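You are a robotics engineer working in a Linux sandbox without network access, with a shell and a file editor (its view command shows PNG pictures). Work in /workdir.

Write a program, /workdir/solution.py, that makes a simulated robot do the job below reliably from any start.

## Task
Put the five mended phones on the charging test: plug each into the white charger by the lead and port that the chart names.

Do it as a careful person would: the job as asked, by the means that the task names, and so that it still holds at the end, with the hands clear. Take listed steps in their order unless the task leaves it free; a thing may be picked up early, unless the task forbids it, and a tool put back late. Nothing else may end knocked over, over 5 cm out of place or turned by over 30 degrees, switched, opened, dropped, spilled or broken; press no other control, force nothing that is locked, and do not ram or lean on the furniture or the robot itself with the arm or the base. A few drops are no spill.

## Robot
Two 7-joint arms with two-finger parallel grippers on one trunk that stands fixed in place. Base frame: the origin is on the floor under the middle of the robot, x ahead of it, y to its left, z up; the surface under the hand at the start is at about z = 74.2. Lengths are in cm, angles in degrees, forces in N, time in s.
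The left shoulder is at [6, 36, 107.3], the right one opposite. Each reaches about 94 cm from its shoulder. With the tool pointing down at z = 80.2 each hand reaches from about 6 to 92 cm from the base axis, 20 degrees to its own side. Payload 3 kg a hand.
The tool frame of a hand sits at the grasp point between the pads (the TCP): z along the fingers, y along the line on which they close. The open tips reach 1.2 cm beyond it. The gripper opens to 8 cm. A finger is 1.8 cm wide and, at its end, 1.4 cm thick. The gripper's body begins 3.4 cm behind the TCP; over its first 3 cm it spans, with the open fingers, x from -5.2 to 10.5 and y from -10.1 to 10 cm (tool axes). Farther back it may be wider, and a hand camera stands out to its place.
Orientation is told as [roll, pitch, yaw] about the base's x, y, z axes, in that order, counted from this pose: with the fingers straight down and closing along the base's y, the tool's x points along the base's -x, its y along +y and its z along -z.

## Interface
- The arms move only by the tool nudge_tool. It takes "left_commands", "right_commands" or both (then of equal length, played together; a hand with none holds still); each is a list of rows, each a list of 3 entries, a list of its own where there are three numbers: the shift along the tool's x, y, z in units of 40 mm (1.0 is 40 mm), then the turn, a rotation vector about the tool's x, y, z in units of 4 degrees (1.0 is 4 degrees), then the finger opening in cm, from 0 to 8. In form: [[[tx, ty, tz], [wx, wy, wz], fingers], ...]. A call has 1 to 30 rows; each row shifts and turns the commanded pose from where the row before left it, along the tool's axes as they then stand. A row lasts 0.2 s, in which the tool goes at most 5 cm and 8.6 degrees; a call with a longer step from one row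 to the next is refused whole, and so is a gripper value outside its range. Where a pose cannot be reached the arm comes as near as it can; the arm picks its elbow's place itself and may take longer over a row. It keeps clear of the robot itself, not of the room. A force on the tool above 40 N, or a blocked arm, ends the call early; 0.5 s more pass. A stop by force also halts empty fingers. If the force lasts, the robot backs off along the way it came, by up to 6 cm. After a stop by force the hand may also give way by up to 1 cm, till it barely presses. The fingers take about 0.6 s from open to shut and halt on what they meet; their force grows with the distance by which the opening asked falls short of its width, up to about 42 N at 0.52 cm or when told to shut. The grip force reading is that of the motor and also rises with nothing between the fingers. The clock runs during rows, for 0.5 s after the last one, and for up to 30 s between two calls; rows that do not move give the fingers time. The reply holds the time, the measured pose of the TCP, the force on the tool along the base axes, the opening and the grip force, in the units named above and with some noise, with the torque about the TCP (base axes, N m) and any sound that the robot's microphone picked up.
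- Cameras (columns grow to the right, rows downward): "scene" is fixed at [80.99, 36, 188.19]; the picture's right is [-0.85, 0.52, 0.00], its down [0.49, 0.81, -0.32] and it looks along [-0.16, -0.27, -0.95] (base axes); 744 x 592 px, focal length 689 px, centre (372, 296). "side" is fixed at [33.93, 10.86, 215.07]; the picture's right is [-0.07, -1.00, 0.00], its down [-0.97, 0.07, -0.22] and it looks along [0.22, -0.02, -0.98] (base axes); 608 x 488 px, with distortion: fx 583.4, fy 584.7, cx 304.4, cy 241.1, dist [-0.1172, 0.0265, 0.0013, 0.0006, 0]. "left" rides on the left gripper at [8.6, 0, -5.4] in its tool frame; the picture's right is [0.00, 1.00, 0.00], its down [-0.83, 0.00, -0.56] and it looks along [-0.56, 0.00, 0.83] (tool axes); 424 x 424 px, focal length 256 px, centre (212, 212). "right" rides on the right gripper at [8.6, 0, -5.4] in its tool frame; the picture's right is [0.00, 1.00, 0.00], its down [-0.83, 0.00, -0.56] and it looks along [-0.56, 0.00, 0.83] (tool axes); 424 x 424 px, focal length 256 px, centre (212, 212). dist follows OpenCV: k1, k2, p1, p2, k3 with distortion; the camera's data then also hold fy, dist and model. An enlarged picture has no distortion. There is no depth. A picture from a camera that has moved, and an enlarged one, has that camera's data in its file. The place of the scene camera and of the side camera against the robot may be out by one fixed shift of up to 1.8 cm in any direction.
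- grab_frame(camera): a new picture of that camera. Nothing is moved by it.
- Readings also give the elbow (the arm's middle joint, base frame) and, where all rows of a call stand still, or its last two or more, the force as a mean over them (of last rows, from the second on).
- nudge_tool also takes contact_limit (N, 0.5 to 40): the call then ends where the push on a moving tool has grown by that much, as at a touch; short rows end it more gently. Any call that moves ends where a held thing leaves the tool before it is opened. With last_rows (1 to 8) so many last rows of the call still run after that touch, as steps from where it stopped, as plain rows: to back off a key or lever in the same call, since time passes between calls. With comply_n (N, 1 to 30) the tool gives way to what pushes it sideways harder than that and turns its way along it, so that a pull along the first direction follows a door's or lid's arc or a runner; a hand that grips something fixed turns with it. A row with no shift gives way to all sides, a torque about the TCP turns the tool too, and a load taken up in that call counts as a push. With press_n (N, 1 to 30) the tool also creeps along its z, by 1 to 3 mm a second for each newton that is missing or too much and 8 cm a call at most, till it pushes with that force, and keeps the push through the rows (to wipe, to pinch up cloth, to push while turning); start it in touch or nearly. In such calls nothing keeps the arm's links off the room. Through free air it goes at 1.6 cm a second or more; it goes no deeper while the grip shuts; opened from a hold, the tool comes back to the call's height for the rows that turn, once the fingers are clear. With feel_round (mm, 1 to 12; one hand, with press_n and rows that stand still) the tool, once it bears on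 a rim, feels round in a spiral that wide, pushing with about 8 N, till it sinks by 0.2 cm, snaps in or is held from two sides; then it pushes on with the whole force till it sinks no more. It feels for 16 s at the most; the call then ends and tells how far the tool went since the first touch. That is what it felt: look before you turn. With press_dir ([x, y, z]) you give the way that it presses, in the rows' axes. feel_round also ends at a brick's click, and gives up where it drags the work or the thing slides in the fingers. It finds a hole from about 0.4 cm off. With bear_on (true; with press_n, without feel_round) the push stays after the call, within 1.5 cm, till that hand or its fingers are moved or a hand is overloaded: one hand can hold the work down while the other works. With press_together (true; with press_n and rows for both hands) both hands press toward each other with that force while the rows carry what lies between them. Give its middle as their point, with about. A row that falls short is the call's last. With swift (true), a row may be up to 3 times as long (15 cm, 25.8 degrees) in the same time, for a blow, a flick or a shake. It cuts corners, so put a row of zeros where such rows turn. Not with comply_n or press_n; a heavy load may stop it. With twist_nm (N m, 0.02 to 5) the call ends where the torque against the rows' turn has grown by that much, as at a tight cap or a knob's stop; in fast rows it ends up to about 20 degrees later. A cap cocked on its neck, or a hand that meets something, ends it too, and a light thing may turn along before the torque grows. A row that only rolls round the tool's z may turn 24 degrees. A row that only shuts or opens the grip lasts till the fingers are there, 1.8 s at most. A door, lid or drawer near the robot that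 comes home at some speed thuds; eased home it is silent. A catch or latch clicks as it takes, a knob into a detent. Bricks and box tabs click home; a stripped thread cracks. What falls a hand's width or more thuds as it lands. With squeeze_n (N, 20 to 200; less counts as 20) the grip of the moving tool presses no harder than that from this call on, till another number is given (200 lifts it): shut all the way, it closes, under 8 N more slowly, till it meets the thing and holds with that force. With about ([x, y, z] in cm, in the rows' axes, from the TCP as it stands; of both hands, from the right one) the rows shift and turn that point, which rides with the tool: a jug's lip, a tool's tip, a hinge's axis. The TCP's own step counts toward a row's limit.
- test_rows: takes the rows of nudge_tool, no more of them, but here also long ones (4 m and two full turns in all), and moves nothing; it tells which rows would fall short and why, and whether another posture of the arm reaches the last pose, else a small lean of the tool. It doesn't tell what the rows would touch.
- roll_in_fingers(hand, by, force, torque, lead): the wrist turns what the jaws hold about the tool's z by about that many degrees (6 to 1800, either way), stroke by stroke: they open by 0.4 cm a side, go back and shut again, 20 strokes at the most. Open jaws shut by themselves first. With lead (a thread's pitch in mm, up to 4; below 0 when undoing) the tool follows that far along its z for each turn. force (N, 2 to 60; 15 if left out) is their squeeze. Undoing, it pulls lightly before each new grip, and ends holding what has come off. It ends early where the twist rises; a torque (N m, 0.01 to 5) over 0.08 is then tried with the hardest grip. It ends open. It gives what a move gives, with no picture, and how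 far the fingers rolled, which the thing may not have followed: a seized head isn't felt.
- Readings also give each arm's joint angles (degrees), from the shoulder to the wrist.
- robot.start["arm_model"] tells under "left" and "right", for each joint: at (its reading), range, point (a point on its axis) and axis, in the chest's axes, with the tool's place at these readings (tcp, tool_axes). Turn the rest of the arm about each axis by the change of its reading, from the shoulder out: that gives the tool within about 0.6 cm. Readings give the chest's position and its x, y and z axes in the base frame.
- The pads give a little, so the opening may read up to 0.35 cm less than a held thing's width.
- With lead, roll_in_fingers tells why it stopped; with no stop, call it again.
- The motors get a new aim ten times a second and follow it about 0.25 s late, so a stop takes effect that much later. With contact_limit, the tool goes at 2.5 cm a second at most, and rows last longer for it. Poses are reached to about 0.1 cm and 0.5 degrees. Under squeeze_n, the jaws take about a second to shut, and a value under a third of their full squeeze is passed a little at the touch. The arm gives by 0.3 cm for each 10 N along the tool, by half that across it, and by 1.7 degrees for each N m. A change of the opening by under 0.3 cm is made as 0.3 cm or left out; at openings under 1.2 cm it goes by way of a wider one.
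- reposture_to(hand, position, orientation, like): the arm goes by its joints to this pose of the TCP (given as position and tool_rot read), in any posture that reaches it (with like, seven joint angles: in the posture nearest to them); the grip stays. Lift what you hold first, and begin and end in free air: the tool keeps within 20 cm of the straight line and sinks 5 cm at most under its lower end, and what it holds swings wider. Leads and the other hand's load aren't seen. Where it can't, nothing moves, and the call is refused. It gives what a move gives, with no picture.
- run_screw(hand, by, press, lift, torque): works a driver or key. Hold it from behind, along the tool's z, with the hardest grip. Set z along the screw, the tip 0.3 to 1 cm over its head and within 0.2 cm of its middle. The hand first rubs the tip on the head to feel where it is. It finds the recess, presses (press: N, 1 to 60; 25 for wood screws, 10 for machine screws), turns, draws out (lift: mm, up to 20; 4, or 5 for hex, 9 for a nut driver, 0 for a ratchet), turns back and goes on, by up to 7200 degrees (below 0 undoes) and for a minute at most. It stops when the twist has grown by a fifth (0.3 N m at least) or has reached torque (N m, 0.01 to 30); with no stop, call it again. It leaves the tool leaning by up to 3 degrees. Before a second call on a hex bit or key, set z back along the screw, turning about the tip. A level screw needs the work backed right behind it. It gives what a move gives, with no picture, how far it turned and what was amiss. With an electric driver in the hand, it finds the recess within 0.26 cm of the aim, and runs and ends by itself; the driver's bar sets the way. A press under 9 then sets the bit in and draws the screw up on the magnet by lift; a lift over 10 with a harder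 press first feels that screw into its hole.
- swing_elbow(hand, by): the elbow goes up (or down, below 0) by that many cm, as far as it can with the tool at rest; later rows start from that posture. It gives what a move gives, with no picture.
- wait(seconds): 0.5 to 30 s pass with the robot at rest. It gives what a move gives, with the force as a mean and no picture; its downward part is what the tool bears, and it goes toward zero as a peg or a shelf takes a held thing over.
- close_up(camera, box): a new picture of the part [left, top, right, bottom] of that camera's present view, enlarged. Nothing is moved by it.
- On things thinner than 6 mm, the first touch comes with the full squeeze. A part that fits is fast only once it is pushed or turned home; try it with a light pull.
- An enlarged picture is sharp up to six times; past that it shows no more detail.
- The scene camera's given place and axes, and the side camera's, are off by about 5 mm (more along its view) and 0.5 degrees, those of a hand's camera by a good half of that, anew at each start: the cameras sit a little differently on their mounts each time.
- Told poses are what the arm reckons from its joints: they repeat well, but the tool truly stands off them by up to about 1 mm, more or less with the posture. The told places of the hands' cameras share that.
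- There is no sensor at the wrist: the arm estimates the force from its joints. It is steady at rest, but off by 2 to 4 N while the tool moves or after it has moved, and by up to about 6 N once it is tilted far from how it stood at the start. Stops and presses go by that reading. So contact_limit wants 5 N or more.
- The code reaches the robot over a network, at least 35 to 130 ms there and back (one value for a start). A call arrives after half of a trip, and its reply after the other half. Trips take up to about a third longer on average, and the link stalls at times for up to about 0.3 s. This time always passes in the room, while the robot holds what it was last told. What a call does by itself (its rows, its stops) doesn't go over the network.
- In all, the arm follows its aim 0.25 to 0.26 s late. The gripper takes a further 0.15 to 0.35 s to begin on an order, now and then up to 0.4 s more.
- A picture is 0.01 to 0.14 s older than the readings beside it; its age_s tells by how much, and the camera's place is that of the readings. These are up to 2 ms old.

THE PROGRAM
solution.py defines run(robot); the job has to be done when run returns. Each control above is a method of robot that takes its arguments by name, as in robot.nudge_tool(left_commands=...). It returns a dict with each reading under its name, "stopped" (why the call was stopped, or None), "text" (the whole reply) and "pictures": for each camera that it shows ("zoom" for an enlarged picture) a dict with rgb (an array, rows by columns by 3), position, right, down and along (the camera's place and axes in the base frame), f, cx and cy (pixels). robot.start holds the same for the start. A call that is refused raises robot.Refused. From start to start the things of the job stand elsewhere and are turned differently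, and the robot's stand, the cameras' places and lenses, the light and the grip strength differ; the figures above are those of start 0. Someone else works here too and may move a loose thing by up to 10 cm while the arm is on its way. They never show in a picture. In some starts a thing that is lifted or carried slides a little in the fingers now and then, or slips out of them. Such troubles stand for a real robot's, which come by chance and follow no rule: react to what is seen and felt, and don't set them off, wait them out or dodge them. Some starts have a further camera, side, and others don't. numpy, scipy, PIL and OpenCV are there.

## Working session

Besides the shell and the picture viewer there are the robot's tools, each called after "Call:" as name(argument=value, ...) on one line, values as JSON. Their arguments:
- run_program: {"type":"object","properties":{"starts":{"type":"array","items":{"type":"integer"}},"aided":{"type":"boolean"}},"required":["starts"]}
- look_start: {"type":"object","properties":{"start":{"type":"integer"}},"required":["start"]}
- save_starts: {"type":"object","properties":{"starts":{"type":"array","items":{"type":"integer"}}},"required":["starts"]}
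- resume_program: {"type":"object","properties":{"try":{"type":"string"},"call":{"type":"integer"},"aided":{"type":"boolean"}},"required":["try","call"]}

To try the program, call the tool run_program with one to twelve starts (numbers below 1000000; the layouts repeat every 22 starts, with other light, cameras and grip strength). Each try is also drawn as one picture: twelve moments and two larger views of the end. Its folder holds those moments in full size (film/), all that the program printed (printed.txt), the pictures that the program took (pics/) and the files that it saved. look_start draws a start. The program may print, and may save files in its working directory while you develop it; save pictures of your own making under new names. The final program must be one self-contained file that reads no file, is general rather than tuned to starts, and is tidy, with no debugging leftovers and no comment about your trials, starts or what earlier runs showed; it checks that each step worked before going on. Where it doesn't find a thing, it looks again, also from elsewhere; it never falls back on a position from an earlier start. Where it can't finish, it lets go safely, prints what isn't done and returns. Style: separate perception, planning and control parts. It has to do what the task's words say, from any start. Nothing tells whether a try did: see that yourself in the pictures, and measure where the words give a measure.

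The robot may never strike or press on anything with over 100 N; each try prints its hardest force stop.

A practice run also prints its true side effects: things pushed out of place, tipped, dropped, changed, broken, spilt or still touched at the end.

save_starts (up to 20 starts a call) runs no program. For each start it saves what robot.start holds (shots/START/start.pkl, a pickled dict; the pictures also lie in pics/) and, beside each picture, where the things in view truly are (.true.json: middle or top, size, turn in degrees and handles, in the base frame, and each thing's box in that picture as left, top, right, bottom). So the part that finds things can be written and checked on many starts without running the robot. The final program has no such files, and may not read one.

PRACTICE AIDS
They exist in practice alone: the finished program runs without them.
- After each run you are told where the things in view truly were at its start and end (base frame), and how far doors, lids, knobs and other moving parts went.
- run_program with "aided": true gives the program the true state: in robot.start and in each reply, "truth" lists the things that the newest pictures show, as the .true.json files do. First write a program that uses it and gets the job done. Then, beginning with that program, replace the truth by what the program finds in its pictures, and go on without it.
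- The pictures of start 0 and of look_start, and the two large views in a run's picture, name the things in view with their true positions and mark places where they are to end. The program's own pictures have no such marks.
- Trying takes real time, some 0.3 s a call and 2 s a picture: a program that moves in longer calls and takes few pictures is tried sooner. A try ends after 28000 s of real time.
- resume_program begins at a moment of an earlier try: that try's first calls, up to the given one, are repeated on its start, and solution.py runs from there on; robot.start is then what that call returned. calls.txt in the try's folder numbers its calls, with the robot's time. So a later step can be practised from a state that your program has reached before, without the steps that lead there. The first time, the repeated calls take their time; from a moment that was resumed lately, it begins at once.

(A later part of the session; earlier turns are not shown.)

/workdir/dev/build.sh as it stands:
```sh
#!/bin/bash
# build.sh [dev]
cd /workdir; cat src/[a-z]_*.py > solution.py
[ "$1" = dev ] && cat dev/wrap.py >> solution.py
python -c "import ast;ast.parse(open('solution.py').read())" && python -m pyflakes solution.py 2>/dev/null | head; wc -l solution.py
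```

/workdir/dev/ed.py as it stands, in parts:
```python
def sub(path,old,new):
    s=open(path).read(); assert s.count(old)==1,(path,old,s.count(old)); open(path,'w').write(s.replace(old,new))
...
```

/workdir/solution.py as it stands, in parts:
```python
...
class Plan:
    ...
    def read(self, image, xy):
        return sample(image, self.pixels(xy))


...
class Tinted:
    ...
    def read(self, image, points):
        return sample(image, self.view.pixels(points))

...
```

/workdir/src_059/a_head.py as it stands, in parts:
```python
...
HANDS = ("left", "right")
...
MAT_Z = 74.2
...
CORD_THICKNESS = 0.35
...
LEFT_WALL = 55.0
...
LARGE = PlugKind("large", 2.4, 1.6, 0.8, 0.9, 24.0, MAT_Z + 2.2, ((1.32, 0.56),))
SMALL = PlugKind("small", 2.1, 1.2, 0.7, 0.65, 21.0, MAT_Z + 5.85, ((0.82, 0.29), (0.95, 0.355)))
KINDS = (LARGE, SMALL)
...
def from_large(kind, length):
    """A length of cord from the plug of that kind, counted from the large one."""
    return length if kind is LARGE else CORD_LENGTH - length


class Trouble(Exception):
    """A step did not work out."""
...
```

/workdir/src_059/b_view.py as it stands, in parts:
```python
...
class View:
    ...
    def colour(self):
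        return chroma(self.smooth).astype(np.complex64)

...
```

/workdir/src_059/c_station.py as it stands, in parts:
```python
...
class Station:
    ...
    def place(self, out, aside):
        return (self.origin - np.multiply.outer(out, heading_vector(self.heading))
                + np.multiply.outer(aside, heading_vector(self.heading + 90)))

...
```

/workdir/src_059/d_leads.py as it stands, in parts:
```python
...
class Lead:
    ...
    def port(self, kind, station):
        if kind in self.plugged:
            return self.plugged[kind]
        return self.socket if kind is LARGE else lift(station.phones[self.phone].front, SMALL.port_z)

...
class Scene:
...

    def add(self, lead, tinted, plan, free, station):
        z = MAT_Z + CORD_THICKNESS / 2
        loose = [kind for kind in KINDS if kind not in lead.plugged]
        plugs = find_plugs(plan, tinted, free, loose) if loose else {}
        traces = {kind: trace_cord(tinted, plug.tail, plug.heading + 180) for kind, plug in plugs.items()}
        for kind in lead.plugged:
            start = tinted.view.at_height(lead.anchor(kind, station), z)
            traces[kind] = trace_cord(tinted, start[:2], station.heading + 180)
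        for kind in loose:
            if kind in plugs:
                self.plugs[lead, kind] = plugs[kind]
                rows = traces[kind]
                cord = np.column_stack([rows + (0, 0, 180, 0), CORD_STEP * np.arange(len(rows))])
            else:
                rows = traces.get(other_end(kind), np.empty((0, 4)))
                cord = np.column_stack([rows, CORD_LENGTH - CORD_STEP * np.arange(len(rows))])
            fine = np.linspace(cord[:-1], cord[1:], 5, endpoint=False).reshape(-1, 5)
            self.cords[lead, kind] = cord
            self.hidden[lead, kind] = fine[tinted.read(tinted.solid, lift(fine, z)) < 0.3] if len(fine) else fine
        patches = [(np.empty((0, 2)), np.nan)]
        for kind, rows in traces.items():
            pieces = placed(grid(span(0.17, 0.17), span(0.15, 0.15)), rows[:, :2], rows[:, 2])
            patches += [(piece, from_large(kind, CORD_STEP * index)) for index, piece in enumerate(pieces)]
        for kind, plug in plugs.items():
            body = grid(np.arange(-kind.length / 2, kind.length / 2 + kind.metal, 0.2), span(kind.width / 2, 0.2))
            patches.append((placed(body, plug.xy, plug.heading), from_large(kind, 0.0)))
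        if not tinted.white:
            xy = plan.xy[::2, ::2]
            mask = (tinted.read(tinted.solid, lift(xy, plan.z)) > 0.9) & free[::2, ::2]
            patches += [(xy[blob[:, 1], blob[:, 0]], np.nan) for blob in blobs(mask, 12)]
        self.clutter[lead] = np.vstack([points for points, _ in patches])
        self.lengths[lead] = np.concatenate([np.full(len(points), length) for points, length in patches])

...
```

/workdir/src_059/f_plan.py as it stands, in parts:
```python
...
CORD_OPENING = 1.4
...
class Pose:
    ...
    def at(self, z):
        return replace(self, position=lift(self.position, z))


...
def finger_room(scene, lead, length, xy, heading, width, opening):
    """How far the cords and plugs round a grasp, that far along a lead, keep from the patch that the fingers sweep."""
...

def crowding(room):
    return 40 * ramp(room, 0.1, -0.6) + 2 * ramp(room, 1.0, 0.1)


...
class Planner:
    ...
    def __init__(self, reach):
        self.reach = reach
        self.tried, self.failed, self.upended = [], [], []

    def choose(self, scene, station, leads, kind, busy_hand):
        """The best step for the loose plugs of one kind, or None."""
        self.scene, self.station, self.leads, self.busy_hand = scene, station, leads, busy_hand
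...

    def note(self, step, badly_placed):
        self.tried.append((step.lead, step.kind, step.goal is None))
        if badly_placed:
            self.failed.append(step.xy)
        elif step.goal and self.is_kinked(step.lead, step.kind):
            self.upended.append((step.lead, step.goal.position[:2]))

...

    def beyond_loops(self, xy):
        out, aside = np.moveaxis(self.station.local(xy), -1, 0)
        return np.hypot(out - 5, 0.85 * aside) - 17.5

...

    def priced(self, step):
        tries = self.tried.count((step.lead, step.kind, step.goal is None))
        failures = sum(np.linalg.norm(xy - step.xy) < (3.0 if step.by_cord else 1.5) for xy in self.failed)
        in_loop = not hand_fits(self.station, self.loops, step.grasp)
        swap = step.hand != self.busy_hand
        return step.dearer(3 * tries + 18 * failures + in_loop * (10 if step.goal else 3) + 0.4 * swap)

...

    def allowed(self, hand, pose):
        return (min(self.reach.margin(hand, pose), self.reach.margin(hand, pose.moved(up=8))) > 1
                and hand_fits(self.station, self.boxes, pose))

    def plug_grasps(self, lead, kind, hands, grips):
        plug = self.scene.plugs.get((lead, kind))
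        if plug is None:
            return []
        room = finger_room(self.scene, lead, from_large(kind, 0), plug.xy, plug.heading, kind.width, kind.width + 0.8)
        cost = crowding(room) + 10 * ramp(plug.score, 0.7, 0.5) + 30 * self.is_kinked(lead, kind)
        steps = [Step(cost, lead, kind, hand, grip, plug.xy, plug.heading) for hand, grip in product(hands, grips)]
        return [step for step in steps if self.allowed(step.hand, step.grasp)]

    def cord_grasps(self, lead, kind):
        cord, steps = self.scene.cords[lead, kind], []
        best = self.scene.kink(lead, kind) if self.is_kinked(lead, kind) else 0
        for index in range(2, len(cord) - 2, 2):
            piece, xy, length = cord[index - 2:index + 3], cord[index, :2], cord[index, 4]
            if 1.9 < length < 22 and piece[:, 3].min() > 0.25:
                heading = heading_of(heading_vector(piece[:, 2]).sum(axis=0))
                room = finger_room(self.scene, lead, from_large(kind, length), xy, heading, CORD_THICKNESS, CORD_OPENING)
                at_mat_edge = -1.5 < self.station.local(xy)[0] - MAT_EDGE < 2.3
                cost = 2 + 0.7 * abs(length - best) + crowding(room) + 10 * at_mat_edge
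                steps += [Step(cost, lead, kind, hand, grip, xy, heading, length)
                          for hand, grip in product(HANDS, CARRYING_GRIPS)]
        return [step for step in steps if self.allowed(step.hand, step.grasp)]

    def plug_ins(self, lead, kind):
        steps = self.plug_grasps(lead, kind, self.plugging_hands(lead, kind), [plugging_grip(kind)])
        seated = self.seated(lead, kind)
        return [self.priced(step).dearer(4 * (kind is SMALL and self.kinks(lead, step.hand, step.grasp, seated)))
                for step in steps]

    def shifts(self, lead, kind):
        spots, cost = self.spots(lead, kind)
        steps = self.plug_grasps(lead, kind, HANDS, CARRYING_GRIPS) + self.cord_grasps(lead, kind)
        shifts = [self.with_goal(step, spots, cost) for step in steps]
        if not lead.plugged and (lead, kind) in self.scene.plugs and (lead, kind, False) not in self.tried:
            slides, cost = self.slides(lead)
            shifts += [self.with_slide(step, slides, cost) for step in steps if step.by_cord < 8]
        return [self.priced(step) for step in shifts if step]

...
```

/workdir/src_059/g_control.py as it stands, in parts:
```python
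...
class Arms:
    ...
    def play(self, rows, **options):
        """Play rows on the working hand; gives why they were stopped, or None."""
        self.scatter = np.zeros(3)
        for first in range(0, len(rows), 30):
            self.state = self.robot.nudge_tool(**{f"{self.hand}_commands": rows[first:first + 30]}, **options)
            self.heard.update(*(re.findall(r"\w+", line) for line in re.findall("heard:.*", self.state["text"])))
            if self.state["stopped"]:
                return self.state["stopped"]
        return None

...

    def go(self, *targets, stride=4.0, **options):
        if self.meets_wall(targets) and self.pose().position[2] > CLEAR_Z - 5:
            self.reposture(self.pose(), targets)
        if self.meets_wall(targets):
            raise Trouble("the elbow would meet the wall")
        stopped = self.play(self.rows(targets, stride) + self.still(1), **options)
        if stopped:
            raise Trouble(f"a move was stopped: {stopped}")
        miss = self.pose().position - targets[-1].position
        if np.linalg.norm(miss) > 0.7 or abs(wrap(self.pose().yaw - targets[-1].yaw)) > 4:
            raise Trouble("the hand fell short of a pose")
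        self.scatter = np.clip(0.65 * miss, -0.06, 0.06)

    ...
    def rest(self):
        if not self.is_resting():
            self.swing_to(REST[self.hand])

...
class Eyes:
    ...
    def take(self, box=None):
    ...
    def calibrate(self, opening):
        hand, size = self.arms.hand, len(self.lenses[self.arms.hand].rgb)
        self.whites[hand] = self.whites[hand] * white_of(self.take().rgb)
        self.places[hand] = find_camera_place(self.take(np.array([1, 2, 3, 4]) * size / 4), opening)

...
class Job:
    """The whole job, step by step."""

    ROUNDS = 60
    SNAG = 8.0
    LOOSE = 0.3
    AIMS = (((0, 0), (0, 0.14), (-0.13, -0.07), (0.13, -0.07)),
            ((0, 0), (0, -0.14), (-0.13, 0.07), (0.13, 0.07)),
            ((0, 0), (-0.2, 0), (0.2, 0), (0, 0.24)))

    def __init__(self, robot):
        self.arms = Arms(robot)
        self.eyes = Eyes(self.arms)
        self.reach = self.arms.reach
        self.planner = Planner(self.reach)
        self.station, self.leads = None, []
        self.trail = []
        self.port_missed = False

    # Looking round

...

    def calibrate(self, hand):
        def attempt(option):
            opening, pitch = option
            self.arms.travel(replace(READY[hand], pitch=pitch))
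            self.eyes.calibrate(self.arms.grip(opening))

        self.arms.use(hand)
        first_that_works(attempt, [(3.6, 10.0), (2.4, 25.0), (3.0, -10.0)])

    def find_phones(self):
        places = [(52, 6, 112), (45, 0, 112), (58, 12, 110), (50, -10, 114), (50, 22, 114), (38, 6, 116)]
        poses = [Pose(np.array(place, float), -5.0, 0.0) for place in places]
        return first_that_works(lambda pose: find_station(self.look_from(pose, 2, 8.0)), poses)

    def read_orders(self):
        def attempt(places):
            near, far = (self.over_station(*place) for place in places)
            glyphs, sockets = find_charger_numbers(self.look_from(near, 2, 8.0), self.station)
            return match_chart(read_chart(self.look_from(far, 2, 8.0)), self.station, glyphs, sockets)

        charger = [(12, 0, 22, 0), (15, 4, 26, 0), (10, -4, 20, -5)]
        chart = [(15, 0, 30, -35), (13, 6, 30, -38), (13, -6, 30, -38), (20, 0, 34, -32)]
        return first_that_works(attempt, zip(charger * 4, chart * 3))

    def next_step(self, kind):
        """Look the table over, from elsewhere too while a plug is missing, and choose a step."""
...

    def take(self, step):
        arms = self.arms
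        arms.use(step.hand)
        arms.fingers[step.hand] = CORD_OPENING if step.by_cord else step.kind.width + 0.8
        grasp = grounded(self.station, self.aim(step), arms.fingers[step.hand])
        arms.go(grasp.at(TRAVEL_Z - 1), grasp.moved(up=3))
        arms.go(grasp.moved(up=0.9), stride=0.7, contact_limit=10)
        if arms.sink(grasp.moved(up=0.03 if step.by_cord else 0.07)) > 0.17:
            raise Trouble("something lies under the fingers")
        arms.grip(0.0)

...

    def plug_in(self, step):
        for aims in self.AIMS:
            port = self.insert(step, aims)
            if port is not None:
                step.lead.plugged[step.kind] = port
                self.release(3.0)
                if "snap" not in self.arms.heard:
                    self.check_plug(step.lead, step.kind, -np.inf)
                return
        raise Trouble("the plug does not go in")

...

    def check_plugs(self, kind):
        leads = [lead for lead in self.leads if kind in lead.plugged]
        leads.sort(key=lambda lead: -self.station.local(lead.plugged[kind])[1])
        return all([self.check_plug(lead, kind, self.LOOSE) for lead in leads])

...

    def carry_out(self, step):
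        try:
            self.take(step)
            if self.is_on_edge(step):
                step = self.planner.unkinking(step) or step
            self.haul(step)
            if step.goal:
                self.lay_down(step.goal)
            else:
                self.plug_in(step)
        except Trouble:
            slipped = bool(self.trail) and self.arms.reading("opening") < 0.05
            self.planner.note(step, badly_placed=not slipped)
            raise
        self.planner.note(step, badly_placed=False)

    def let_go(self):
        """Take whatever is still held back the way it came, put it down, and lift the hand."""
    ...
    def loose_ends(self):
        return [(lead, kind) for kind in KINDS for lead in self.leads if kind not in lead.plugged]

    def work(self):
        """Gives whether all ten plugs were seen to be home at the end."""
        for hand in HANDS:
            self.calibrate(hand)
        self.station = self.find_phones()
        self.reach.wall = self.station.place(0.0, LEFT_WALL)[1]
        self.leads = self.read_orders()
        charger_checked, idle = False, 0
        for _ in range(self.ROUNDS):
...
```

View /workdir/v/t.png

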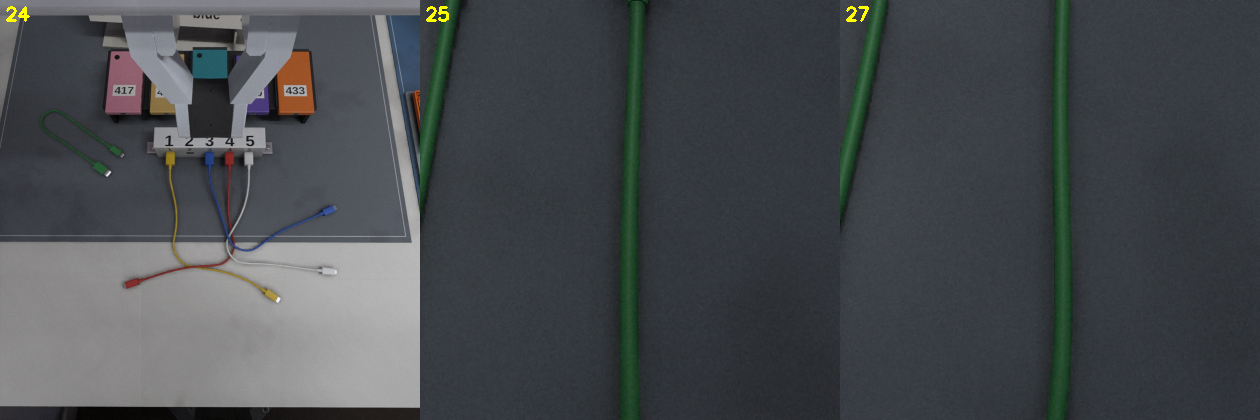

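```bash
cd /workdir; grep -h "passed its limit" runs/*/log.txt | cut -c1-220
```

```text
[136 182s]    . l {'contact_limit': 7} [49.02, 20.8, 75.48] [0.0, 0.0, 0.2] F [0.5, 0.4, 0.7] 0.24 ['stops so far: 1, the hardest at 40 N', 'stopped in row 10 (left hand): the force on the tool passed its limit at 40 N (
[347 515s]    . l {} [54.23, -3.28, 76.2] [0.4, -15.0, 8.7] F [-0.9, 0.3, 3.5] 0.2 ['stopped in row 1 (left hand): the force on the tool passed its limit at 40 N (the readings are from after the stop); ']
[550 1057s]    . l {'contact_limit': 7} [47.69, 18.56, 75.61] [0.1, -15.0, 42.0] F [1.0, 0.2, 2.5] 1.39 ['hardest press of base, trunk or arm so far: 61 N', 'stopped in row 10 (left hand): the force on the tool passed it
[480 934s]    . l {} [84.58, 28.78, 81.81] [0.0, -9.0, 0.1] F [-2.8, -1.3, 1.7] 1.12 ['stopped in row 4 (left hand): the force on the tool passed its limit at 40 N (the readings are from after the stop); ']
[480 935s] TROUBLE a move was stopped: stopped in row 4 (left hand): the force on the tool passed its limit at 40 N (the readings are from after the stop); the commanded pose is now the measured one
[80 131s]    . r {'contact_limit': 7} [53.42, -8.59, 75.41] [0.0, 0.0, 102.2] F [0.1, 0.7, 0.7] 2.39 ['stopped in row 10 (right hand): the force on the tool passed its limit at 40 N (the readings are from after the stop)
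[157 309s]    . r {'contact_limit': 7} [41.12, -3.79, 75.42] [-0.1, -15.1, 63.1] F [0.6, 0.8, -2.0] 2.41 ['stopped in row 13 (right hand): the force on the tool passed its limit at 40 N (the readings are from after the s
[353 705s]    . l {} [43.6, -12.32, 76.07] [-0.2, -14.9, -83.5] F [1.2, 0.2, 0.3] 0.0 ['stopped in row 1 (left hand): the force on the tool passed its limit at 40 N (the readings are from after the stop); ']
[246 480s]    . l {} [67.41, 30.84, 75.62] [0.0, -15.0, -123.1] F [-0.8, -0.9, 2.5] 0.35 ['stopped in row 1 (left hand): the force on the tool passed its limit at 40 N (the readings are from after the stop); ']
```

```bash
cd /workdir; dev/build.sh; awk 'length>120{print FILENAME": "FNR": "length}' src/*.py; python - <<'E'
import ast,re,collections
src=open('/workdir/solution.py').read(); t=ast.parse(src)
words=collections.Counter(re.findall(r'\w+',src))
for n in ast.walk(t):
    if isinstance(n,(ast.FunctionDef,ast.ClassDef)) and words[n.name]<2: print('unused def',n.name)
    if isinstance(n,ast.Name) and isinstance(n.ctx,ast.Store) and words[n.id]<2: print('unused name',n.id,n.lineno)
    if isinstance(n,ast.Attribute) and isinstance(n.ctx,ast.Store) and words[n.attr]<2: print('unused attr',n.attr)
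    if isinstance(n,ast.FunctionDef):
        used={m.id for m in ast.walk(n) if isinstance(m,ast.Name) and isinstance(m.ctx,ast.Load)}
        for a in n.args.args:
            if a.arg not in used and a.arg not in('self','cls'): print('unused arg',n.name,a.arg)
        for m in ast.walk(n):
            if isinstance(m,ast.Name) and isinstance(m.ctx,ast.Store) and m.id not in used and m.id!='_': print('unused local',n.name,m.id)
        L=n.end_lineno-n.lineno+1
        if L>32: print('long',n.name,L)
        if not ast.get_docstring(n) and L>9: print('nodoc',n.name,L)
E
cat dev/ed.py; wc -c solution.py
```

```text
2156 solution.py
src/f_plan.py: 483: 121
long read_chart 36
long fit_held_plug 46
nodoc run 18
nodoc __init__ 13
nodoc add 32
nodoc cord_grasps 13
nodoc go 12
nodoc take 10
nodoc plug_in 10
nodoc carry_out 15
long work 37
nodoc attempt 14
def sub(path,old,new):
    s=open(path).read(); assert s.count(old)==1,(path,old,s.count(old)); open(path,'w').write(s.replace(old,new))
def between(path,a,b,new):
    s=open(path).read(); assert s.count(a)==1,(a,s.count(a)); i=s.index(a); j=s.index(b,i); open(path,'w').write(s[:i]+new+s[j:])
A,B,C,D,E,F,G=['/workdir/src/'+n+'.py' for n in 'a_head b_view c_station d_leads e_close f_plan g_control'.split()]; W='/workdir/dev/wrap.py'
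103449 solution.py
```

```bash
cd /workdir; python - <<'E'
import re,glob,numpy as np
rows=[]
for f in sorted(glob.glob('runs/05[289]_*/log.txt')):
    kind=hand=None; grip=None
    L=open(f).read().split('\n')
    for i,l in enumerate(L):
        m=re.search(r'STEP (\w+) (large|small) (left|right)',l)
        if m: col,kind,hand=m.groups()
        m=re.search(r'grip ([\d.]+) ([\d.]+)',l)
        if m: grip=float(m[2])
        m=re.search(r'seat (\w+) off (\[.*?\]) pushes (.*)',l)
        if m:
            rows.append((f[5:-8],col,kind,hand,grip,m[1],eval(m[2]),m[3]))
for k in('large','small'):
    R=[r for r in rows if r[2]==k]
    ok=[r for r in R if 's' in r[7] and len(r[7].split())==1]
    print(k,len(R),'first-push snaps',len(ok),'off mean',np.mean([r[6] for r in ok],0).round(2),'sd',np.std([r[6] for r in ok],0).round(2))
    for r in R:
        if r not in ok: print('  ',*r)
E
```

```text
large 194 first-push snaps 168 off mean [ 0.03  0.   -0.06] sd [0.09 0.04 0.05]
   052_start116 green large left 35.7 True [-0.39, -0.05, -0.08] 1.83 1.46 2.08 1.80 1.29
   052_start117 red large left 25.9 True [-0.45, -0.02, -0.1] 1.65
   052_start118 red large left 27.4 True [-0.27, -0.03, -0.26] 1.47
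   052_start122 green large left 39.1 True [0.14, -0.01, -0.2] 2.00 1.99 1.06s
   052_start125 green large left 39.6 False [-1.33, 0.08, 0.02] 2.01 2.05 1.82 1.48 1.82 1.48
   052_start125 green large left 39.6 False [-1.31, 0.08, 0.01] 1.87 1.47 1.89 1.45 1.88 1.46 1.90 1.46
   052_start125 green large left 39.6 False [-1.34, 0.08, 0.24] 1.82 1.48 1.82 1.47 1.81 1.49 1.98
   052_start125 green large left 39.8 True [-0.44, -0.04, -0.06] 1.64
   052_start126 white large left 27.9 False [-1.35, 0.06, -0.07] 1.86 1.49 2.05 1.84 1.46 1.77 1.50
   052_start126 white large left 27.9 False [-1.37, 0.06, 0.1] 1.90 1.48 1.85 1.45 1.83 1.47 1.96
   052_start126 white large left 28.1 True [-0.46, 0.01, -0.05] 1.66
   052_start126 white large left 28.1 True [-0.54, 0.0, -0.04] 1.79 1.45
   052_start126 white large left 28.1 True [-0.56, -0.04, -0.02] 1.80 1.49 1.76
   058_start133 yellow large right 40.1 True [-0.45, 0.07, -0.18] 1.65
   058_start149 blue large left 31.3 True [-0.34, 0.07, -0.28] 1.54
   058_start151 red large left 30.7 True [-0.01, -0.03, -0.11] 1.92 0.79s
   058_start153 red large left 37.0 True [-0.42, -0.08, -0.15] 1.62
   058_start153 yellow large left 37.4 True [0.19, -0.03, -0.23] 1.92 1.50 1.91 1.50 1.01s
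   059_start154 yellow large left 41.7 False [-1.34, 0.11, -0.13] 2.11 2.23 2.04 1.94 1.46
   059_start154 red large left 42.0 True [-0.24, 0.01, -0.06] 1.44
   059_start157 red large left 36.0 True [-0.45, -0.03, -0.04] 1.65
   059_start161 green large left 32.4 True [-0.36, -0.04, -0.17] 1.56
   059_start171 yellow large left 29.2 True [0.42, 0.01, -0.36] 0.78
   059_start171 yellow large left 29.2 True [-0.04, -0.01, -0.12] 1.24
   059_start171 yellow large left 29.2 True [0.05, -0.04, -0.15] 1.15
   059_start172 red large left 41.1 True [0.05, 0.01, -0.27] 1.81 0.84~
small 183 first-push snaps 149 off mean [-0.01 -0.01 -0.04] sd [0.12 0.04 0.05]
   052_start111 green small left 23.7 True [0.8, -0.16, 0.16] 0.40~
   052_start111 red small left 23.9 True [-0.02, -0.0, 0.04] 1.74 1.22s
   052_start112 blue small left 33.0 True [0.08, -0.06, -0.02] 1.57 1.05s
   052_start114 red small right 28.3 True [0.28, 0.15, -0.63] 1.66 0.76~
   052_start116 green small left 36.5 True [-0.18, -0.19, 0.01] 1.63 1.43 1.55 1.33
   052_start117 white small left 25.6 True [-0.27, -0.09, -0.16] 1.47
   052_start118 blue small left 27.2 True [-0.05, -0.07, -0.07] 1.54 1.21s
   052_start119 green small right 29.1 True [0.08, 0.01, -0.2] 1.84 1.86 1.53 1.09s
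   052_start119 yellow small left 29.2 True [0.25, -0.03, -0.29] 1.84 1.62 0.83~
   052_start122 red small right 39.3 True [-0.05, 0.0, 0.1] 1.88 1.25s
   052_start131 red small right 35.1 True [-0.01, -0.01, 0.04] 1.75 1.21s
   052_start87 red small right 30.1 True [0.08, 0.06, -0.11] 1.60 1.02s
   058_start133 green small left 39.2 True [0.92, 0.06, -0.01] 0.28~
   058_start133 red small left 39.9 True [0.03, -0.01, 0.0] 1.70 1.45 1.17s
   058_start135 green small left 36.3 True [-0.04, -0.03, -0.04] 1.61 1.13s
   058_start135 white small left 36.9 True [0.06, -0.05, -0.06] 1.68 0.96s
   058_start135 red small left 37.4 True [-0.06, -0.01, 0.05] 1.72 1.26s
   058_start135 blue small left 37.1 True [-0.31, -0.02, 0.04] 1.53 1.49 1.50
   058_start135 blue small left 37.1 True [-0.18, 0.04, -0.08] 1.58 1.48 1.59 1.45 1.58 1.47 1.38s
   058_start138 green small left 26.1 True [-0.32, -0.04, -0.02] 1.56 1.46
   058_start148 green small left 40.7 True [-0.16, 0.02, 0.01] 1.73 1.36s
   058_start148 red small left 41.3 True [-0.14, -0.02, -0.03] 1.59 1.25s
   058_start153 red small right 36.8 True [0.0, -0.03, -0.01] 1.70 1.48 1.74 1.20s
   059_start157 white small left 36.1 True [-0.24, -0.03, 0.03] 1.78 1.44s
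   059_start158 red small right 37.8 True [-0.05, 0.03, 0.11] 1.78 1.25s
   059_start163 green small right 44.1 True [-0.06, 0.02, 0.05] 1.89 1.26s
   059_start163 red small right 44.0 True [-0.2, 0.08, -0.01] 1.76 1.40s
   059_start163 white small left 43.8 True [-0.24, -0.04, -0.1] 1.59 1.35s
   059_start163 yellow small left 44.1 True [-0.24, -0.07, -0.13] 1.65 1.42 1.52 1.42
   059_start168 blue small left 29.4 True [-0.15, -0.01, -0.22] 1.35
   059_start168 yellow small left 29.4 True [0.1, -0.02, -0.28] 1.10
   059_start171 yellow small left 29.0 True [0.47, -0.02, -0.31] 0.73
   059_start172 white small left 41.4 True [0.02, -0.06, -0.04] 1.71 1.18s
   059_start172 red small right 40.4 True [-0.08, -0.02, 0.09] 1.85 1.28s
```

```bash
cd /workdir; cat dev/mkres.py; cat > /tmp/e1.py <<'E'
exec(open('/workdir/dev/ed.py').read())
sub(F,'''                room = finger_room(self.scene, lead, from_large(kind, length), xy, heading, CORD_THICKNESS, CORD_OPENING)
''','''                along = from_large(kind, length)
                room = finger_room(self.scene, lead, along, xy, heading, CORD_THICKNESS, CORD_OPENING)
''')
sub(F,'''    def cord_grasps(self, lead, kind):
''','''    def cord_grasps(self, lead, kind):
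        """The ways to take a lead by its cord; the nearer to the plug, the better."""
''')
sub(F,'''    def plug_grasps(self, lead, kind, hands, grips):
''','''    def plug_grasps(self, lead, kind, hands, grips):
        """The ways to take a plug itself."""
''')
sub(F,'''    def plug_ins(self, lead, kind):
''','''    def plug_ins(self, lead, kind):
        """The steps that take a plug straight to its port."""
''')
sub(F,'''    def shifts(self, lead, kind):
''','''    def shifts(self, lead, kind):
        """The steps that lay a plug somewhere better."""
''')
sub(F,'''    def priced(self, step):
''','''    def priced(self, step):
        """The step with what earlier tries, the loops and a change of hands add to its cost."""
''')
sub(F,'''    def note(self, step, badly_placed):
''','''    def note(self, step, badly_placed):
        """Remember a step that was tried, and whether the place of its grasp proved poor."""
''')
sub(F,'''    def beyond_loops(self, xy):
''','''    def beyond_loops(self, xy):
        """How far a place lies outside the ground that finished leads hang over."""
''')
sub(F,'''    def allowed(self, hand, pose):
''','''    def allowed(self, hand, pose):
        """Whether the hand can get to a pose and rise from it, and has room there."""
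''')
sub(F,'''        self.reach = reach
        self.tried, self.failed, self.upended = [], [], []
''','''        self.reach = reach
        self.tried, self.failed, self.upended = [], [], []
        self.scene = self.station = self.busy_hand = None
        self.leads, self.boxes, self.loops, self.curls = [], [], [], {}
''')
sub(F,'''def crowding(room):
''','''def crowding(room):
    """What it costs to grasp with so little room round the fingers."""
''')
sub(D,'''    def add(self, lead, tinted, plan, free, station):
        z = MAT_Z + CORD_THICKNESS / 2
''','''    def add(self, lead, tinted, plan, free, station):
        """Find the loose plugs of one lead, and follow its cord from both ends."""
        z = MAT_Z + CORD_THICKNESS / 2
''')
sub(D,'''if len(fine) else fine
        patches = [(np.empty((0, 2)), np.nan)]
''','''if len(fine) else fine
        self.add_clutter(lead, tinted, plan, free, plugs, traces)

    def add_clutter(self, lead, tinted, plan, free, plugs, traces):
        """Note the ground that one lead covers: its cord, its plugs, and whatever else has its colour."""
        patches = [(np.empty((0, 2)), np.nan)]
''')
sub(G,'''            self.state = self.robot.nudge_tool(**{f"{self.hand}_commands": rows[first:first + 30]}, **options)
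''','''            try:
                self.state = self.robot.nudge_tool(**{f"{self.hand}_commands": rows[first:first + 30]}, **options)
            except self.robot.Refused as refusal:
                return f"refused: {refusal}"
''')
sub(G,'''    def go(self, *targets, stride=4.0, **options):
''','''    def go(self, *targets, stride=4.0, **options):
        """Go through the targets in straight lines, and check that the hand got there."""
''')
sub(G,'''    def take(self, step):
''','''    def take(self, step):
        """Come down gently over what is to be grasped, and shut the fingers on it."""
''')
sub(G,'''    def plug_in(self, step):
''','''    def plug_in(self, step):
        """Put the held plug into its port and let go; one that did not snap in is looked at."""
''')
sub(G,'''    def carry_out(self, step):
''','''    def carry_out(self, step):
        """Do one step, and tell the planner how it went."""
''')
sub(G,'''    def check_plugs(self, kind):
''','''    def check_plugs(self, kind):
        """Check every plug of that kind that is in a port; gives whether all were home."""
''')
sub(G,'''    def find_phones(self):
''','''    def find_phones(self):
        """Search the bench for the row of phones."""
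''')
sub(G,'''    def read_orders(self):
''','''    def read_orders(self):
        """Read the numbers on the charger and the chart; gives the leads that the chart names."""
''')
sub(G,'''    def calibrate(self, hand):
''','''    def calibrate(self, hand):
        """Find where that hand's camera sits, trying other backgrounds if need be."""
''')
sub(G,'''        self.trail = []
        self.port_missed = False
''','''        self.trail = []
        self.port_missed = self.charger_checked = False
        self.idle_rounds = 0
''')
sub(G,'''    ROUNDS = 60
''','''    ROUNDS = 60
    IDLE_ROUNDS = 2
''')
s=open(G).read(); i=s.index('    def work(self):')
open(G,'w').write(s[:i]+'''    def prepare(self):
        for hand in HANDS:
            self.calibrate(hand)
        self.station = self.find_phones()
        self.reach.wall = self.station.place(0.0, LEFT_WALL)[1]
        self.leads = self.read_orders()

    def review(self):
        """Look again at the plugs if one was heard to come out, and at the phones if a port was missed."""
        while "pop" in self.arms.heard:
            self.arms.heard.remove("pop")
            for kind in KINDS:
                self.check_plugs(kind)
        if self.port_missed:
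            self.port_missed = False
            self.station.phones = self.find_phones().phones

    def advance(self, kind):
        """Do the next step for the plugs of one kind; the charger is checked before loops hang in front of it."""
        step = self.next_step(kind)
        self.idle_rounds = 0 if step else self.idle_rounds + 1
        if step is None:
            raise Trouble(f"no {kind.name} plug can be got at")
        if kind is SMALL and not step.goal and not self.charger_checked:
            self.charger_checked = True
            if not self.check_plugs(LARGE):
                return
        self.carry_out(step)

    def work(self):
        """Plug all the leads in; returns only when all ten plugs were seen to be home."""
        self.prepare()
        for _ in range(self.ROUNDS):
            try:
                self.review()
                loose = self.loose_ends()
                if loose:
                    self.advance(loose[0][1])
                elif self.check_plugs(SMALL) and self.check_plugs(LARGE):
                    return
            except Trouble as trouble:
                if self.idle_rounds == self.IDLE_ROUNDS:
                    raise
                print(f"Trying again: {trouble}")
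                self.let_go()
        raise Trouble("too many steps were needed")

    def unfinished(self):
        """What is left to do, in words."""
        if not self.leads:
            return ["no phone is plugged in"]
        return [f"the {kind.name} plug of the lead for phone {lead.phone + 1} from the left is not in its port"
                for lead, kind in self.loose_ends()] or ["the plugs were not all seen to be home"]


def run(robot):
    """Do the job; where it cannot be finished, let go and tell what is left."""
    job = Job(robot)
    try:
        job.work()
        print("All five phones are plugged in as the chart says.")
    except (Trouble, robot.Refused) as trouble:
        print(f"Stopped: {trouble}")
        job.let_go()
        for task in job.unfinished():
            print(f"Not done: {task}.")
    try:
        job.arms.rest()
    except Trouble as trouble:
        print(f"The hand did not get to its rest: {trouble}")
''')
E
python /tmp/e1.py; dev/build.sh; awk 'length>120{print FILENAME": "FNR": "length}' src/*.py
```

```text
# mkres.py rounds RUN:n ... : append a resume hack to solution.py (after build.sh dev)
import sys,glob,pickle,base64,numpy as np
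blobs=[]
s=pickle.load(open(sorted(glob.glob('/workdir/shots/*/start.pkl'))[0],'rb'))
for a in sys.argv[2:]:
    run,n=a.split(':'); d=pickle.load(open(glob.glob(f'/workdir/runs/{run}/d{int(n):03d}_*.pkl')[0],'rb'))
    blobs.append(dict(station=d['station'],leads=d['leads'],hand=d['hand'],t=d['state']['t'])); print(run,'call',d['call'],'t',d['state']['t'])
open('/workdir/solution.py','a').write(f'''
import base64 as _b64
_RSS,_MODEL=_pk.loads(_b64.b64decode({base64.b64encode(pickle.dumps((blobs,s['arm_model'])))!r}))
_run1=run
def run(robot):
    st=dict(robot.wait(seconds=.5)); st['arm_model']=_MODEL; st['pictures']={{h:robot.grab_frame(camera=h)['pictures'][h] for h in HANDS}}
    _RS=min(_RSS,key=lambda b:abs(b['t']-st['t'])); print('resumed',st['t'],_RS['t'])
    class R:
        start=st; Refused=robot.Refused
        def __getattr__(s,n): return getattr(robot,n)
    s=_RS['station']
    Job.find_phones=lambda j: Station(s['origin'],s['heading'],[Phone(*p) for p in s['phones']])
    Job.read_orders=lambda j: [Lead(c,p,s,{{(LARGE if k=='large' else SMALL):v for k,v in pl.items()}}) for c,p,s,pl in _RS['leads']]
    j0=Job.__init__
    def ji(j,r): j0(j,r); j.arms.hand=_RS['hand']
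    Job.__init__=ji; Job.ROUNDS={sys.argv[1]}
    w0=Job.work
    def w(j):
        r=w0(j); Scene(j.look_from(j.over_station(19.5,0,37,22),3,0.0),j.station,j.leads); return r
    Job.work=w
    _run1(R())
''')
2199 solution.py
```

```bash
cd /workdir; dev/build.sh dev
```

```text
2357 solution.py
```

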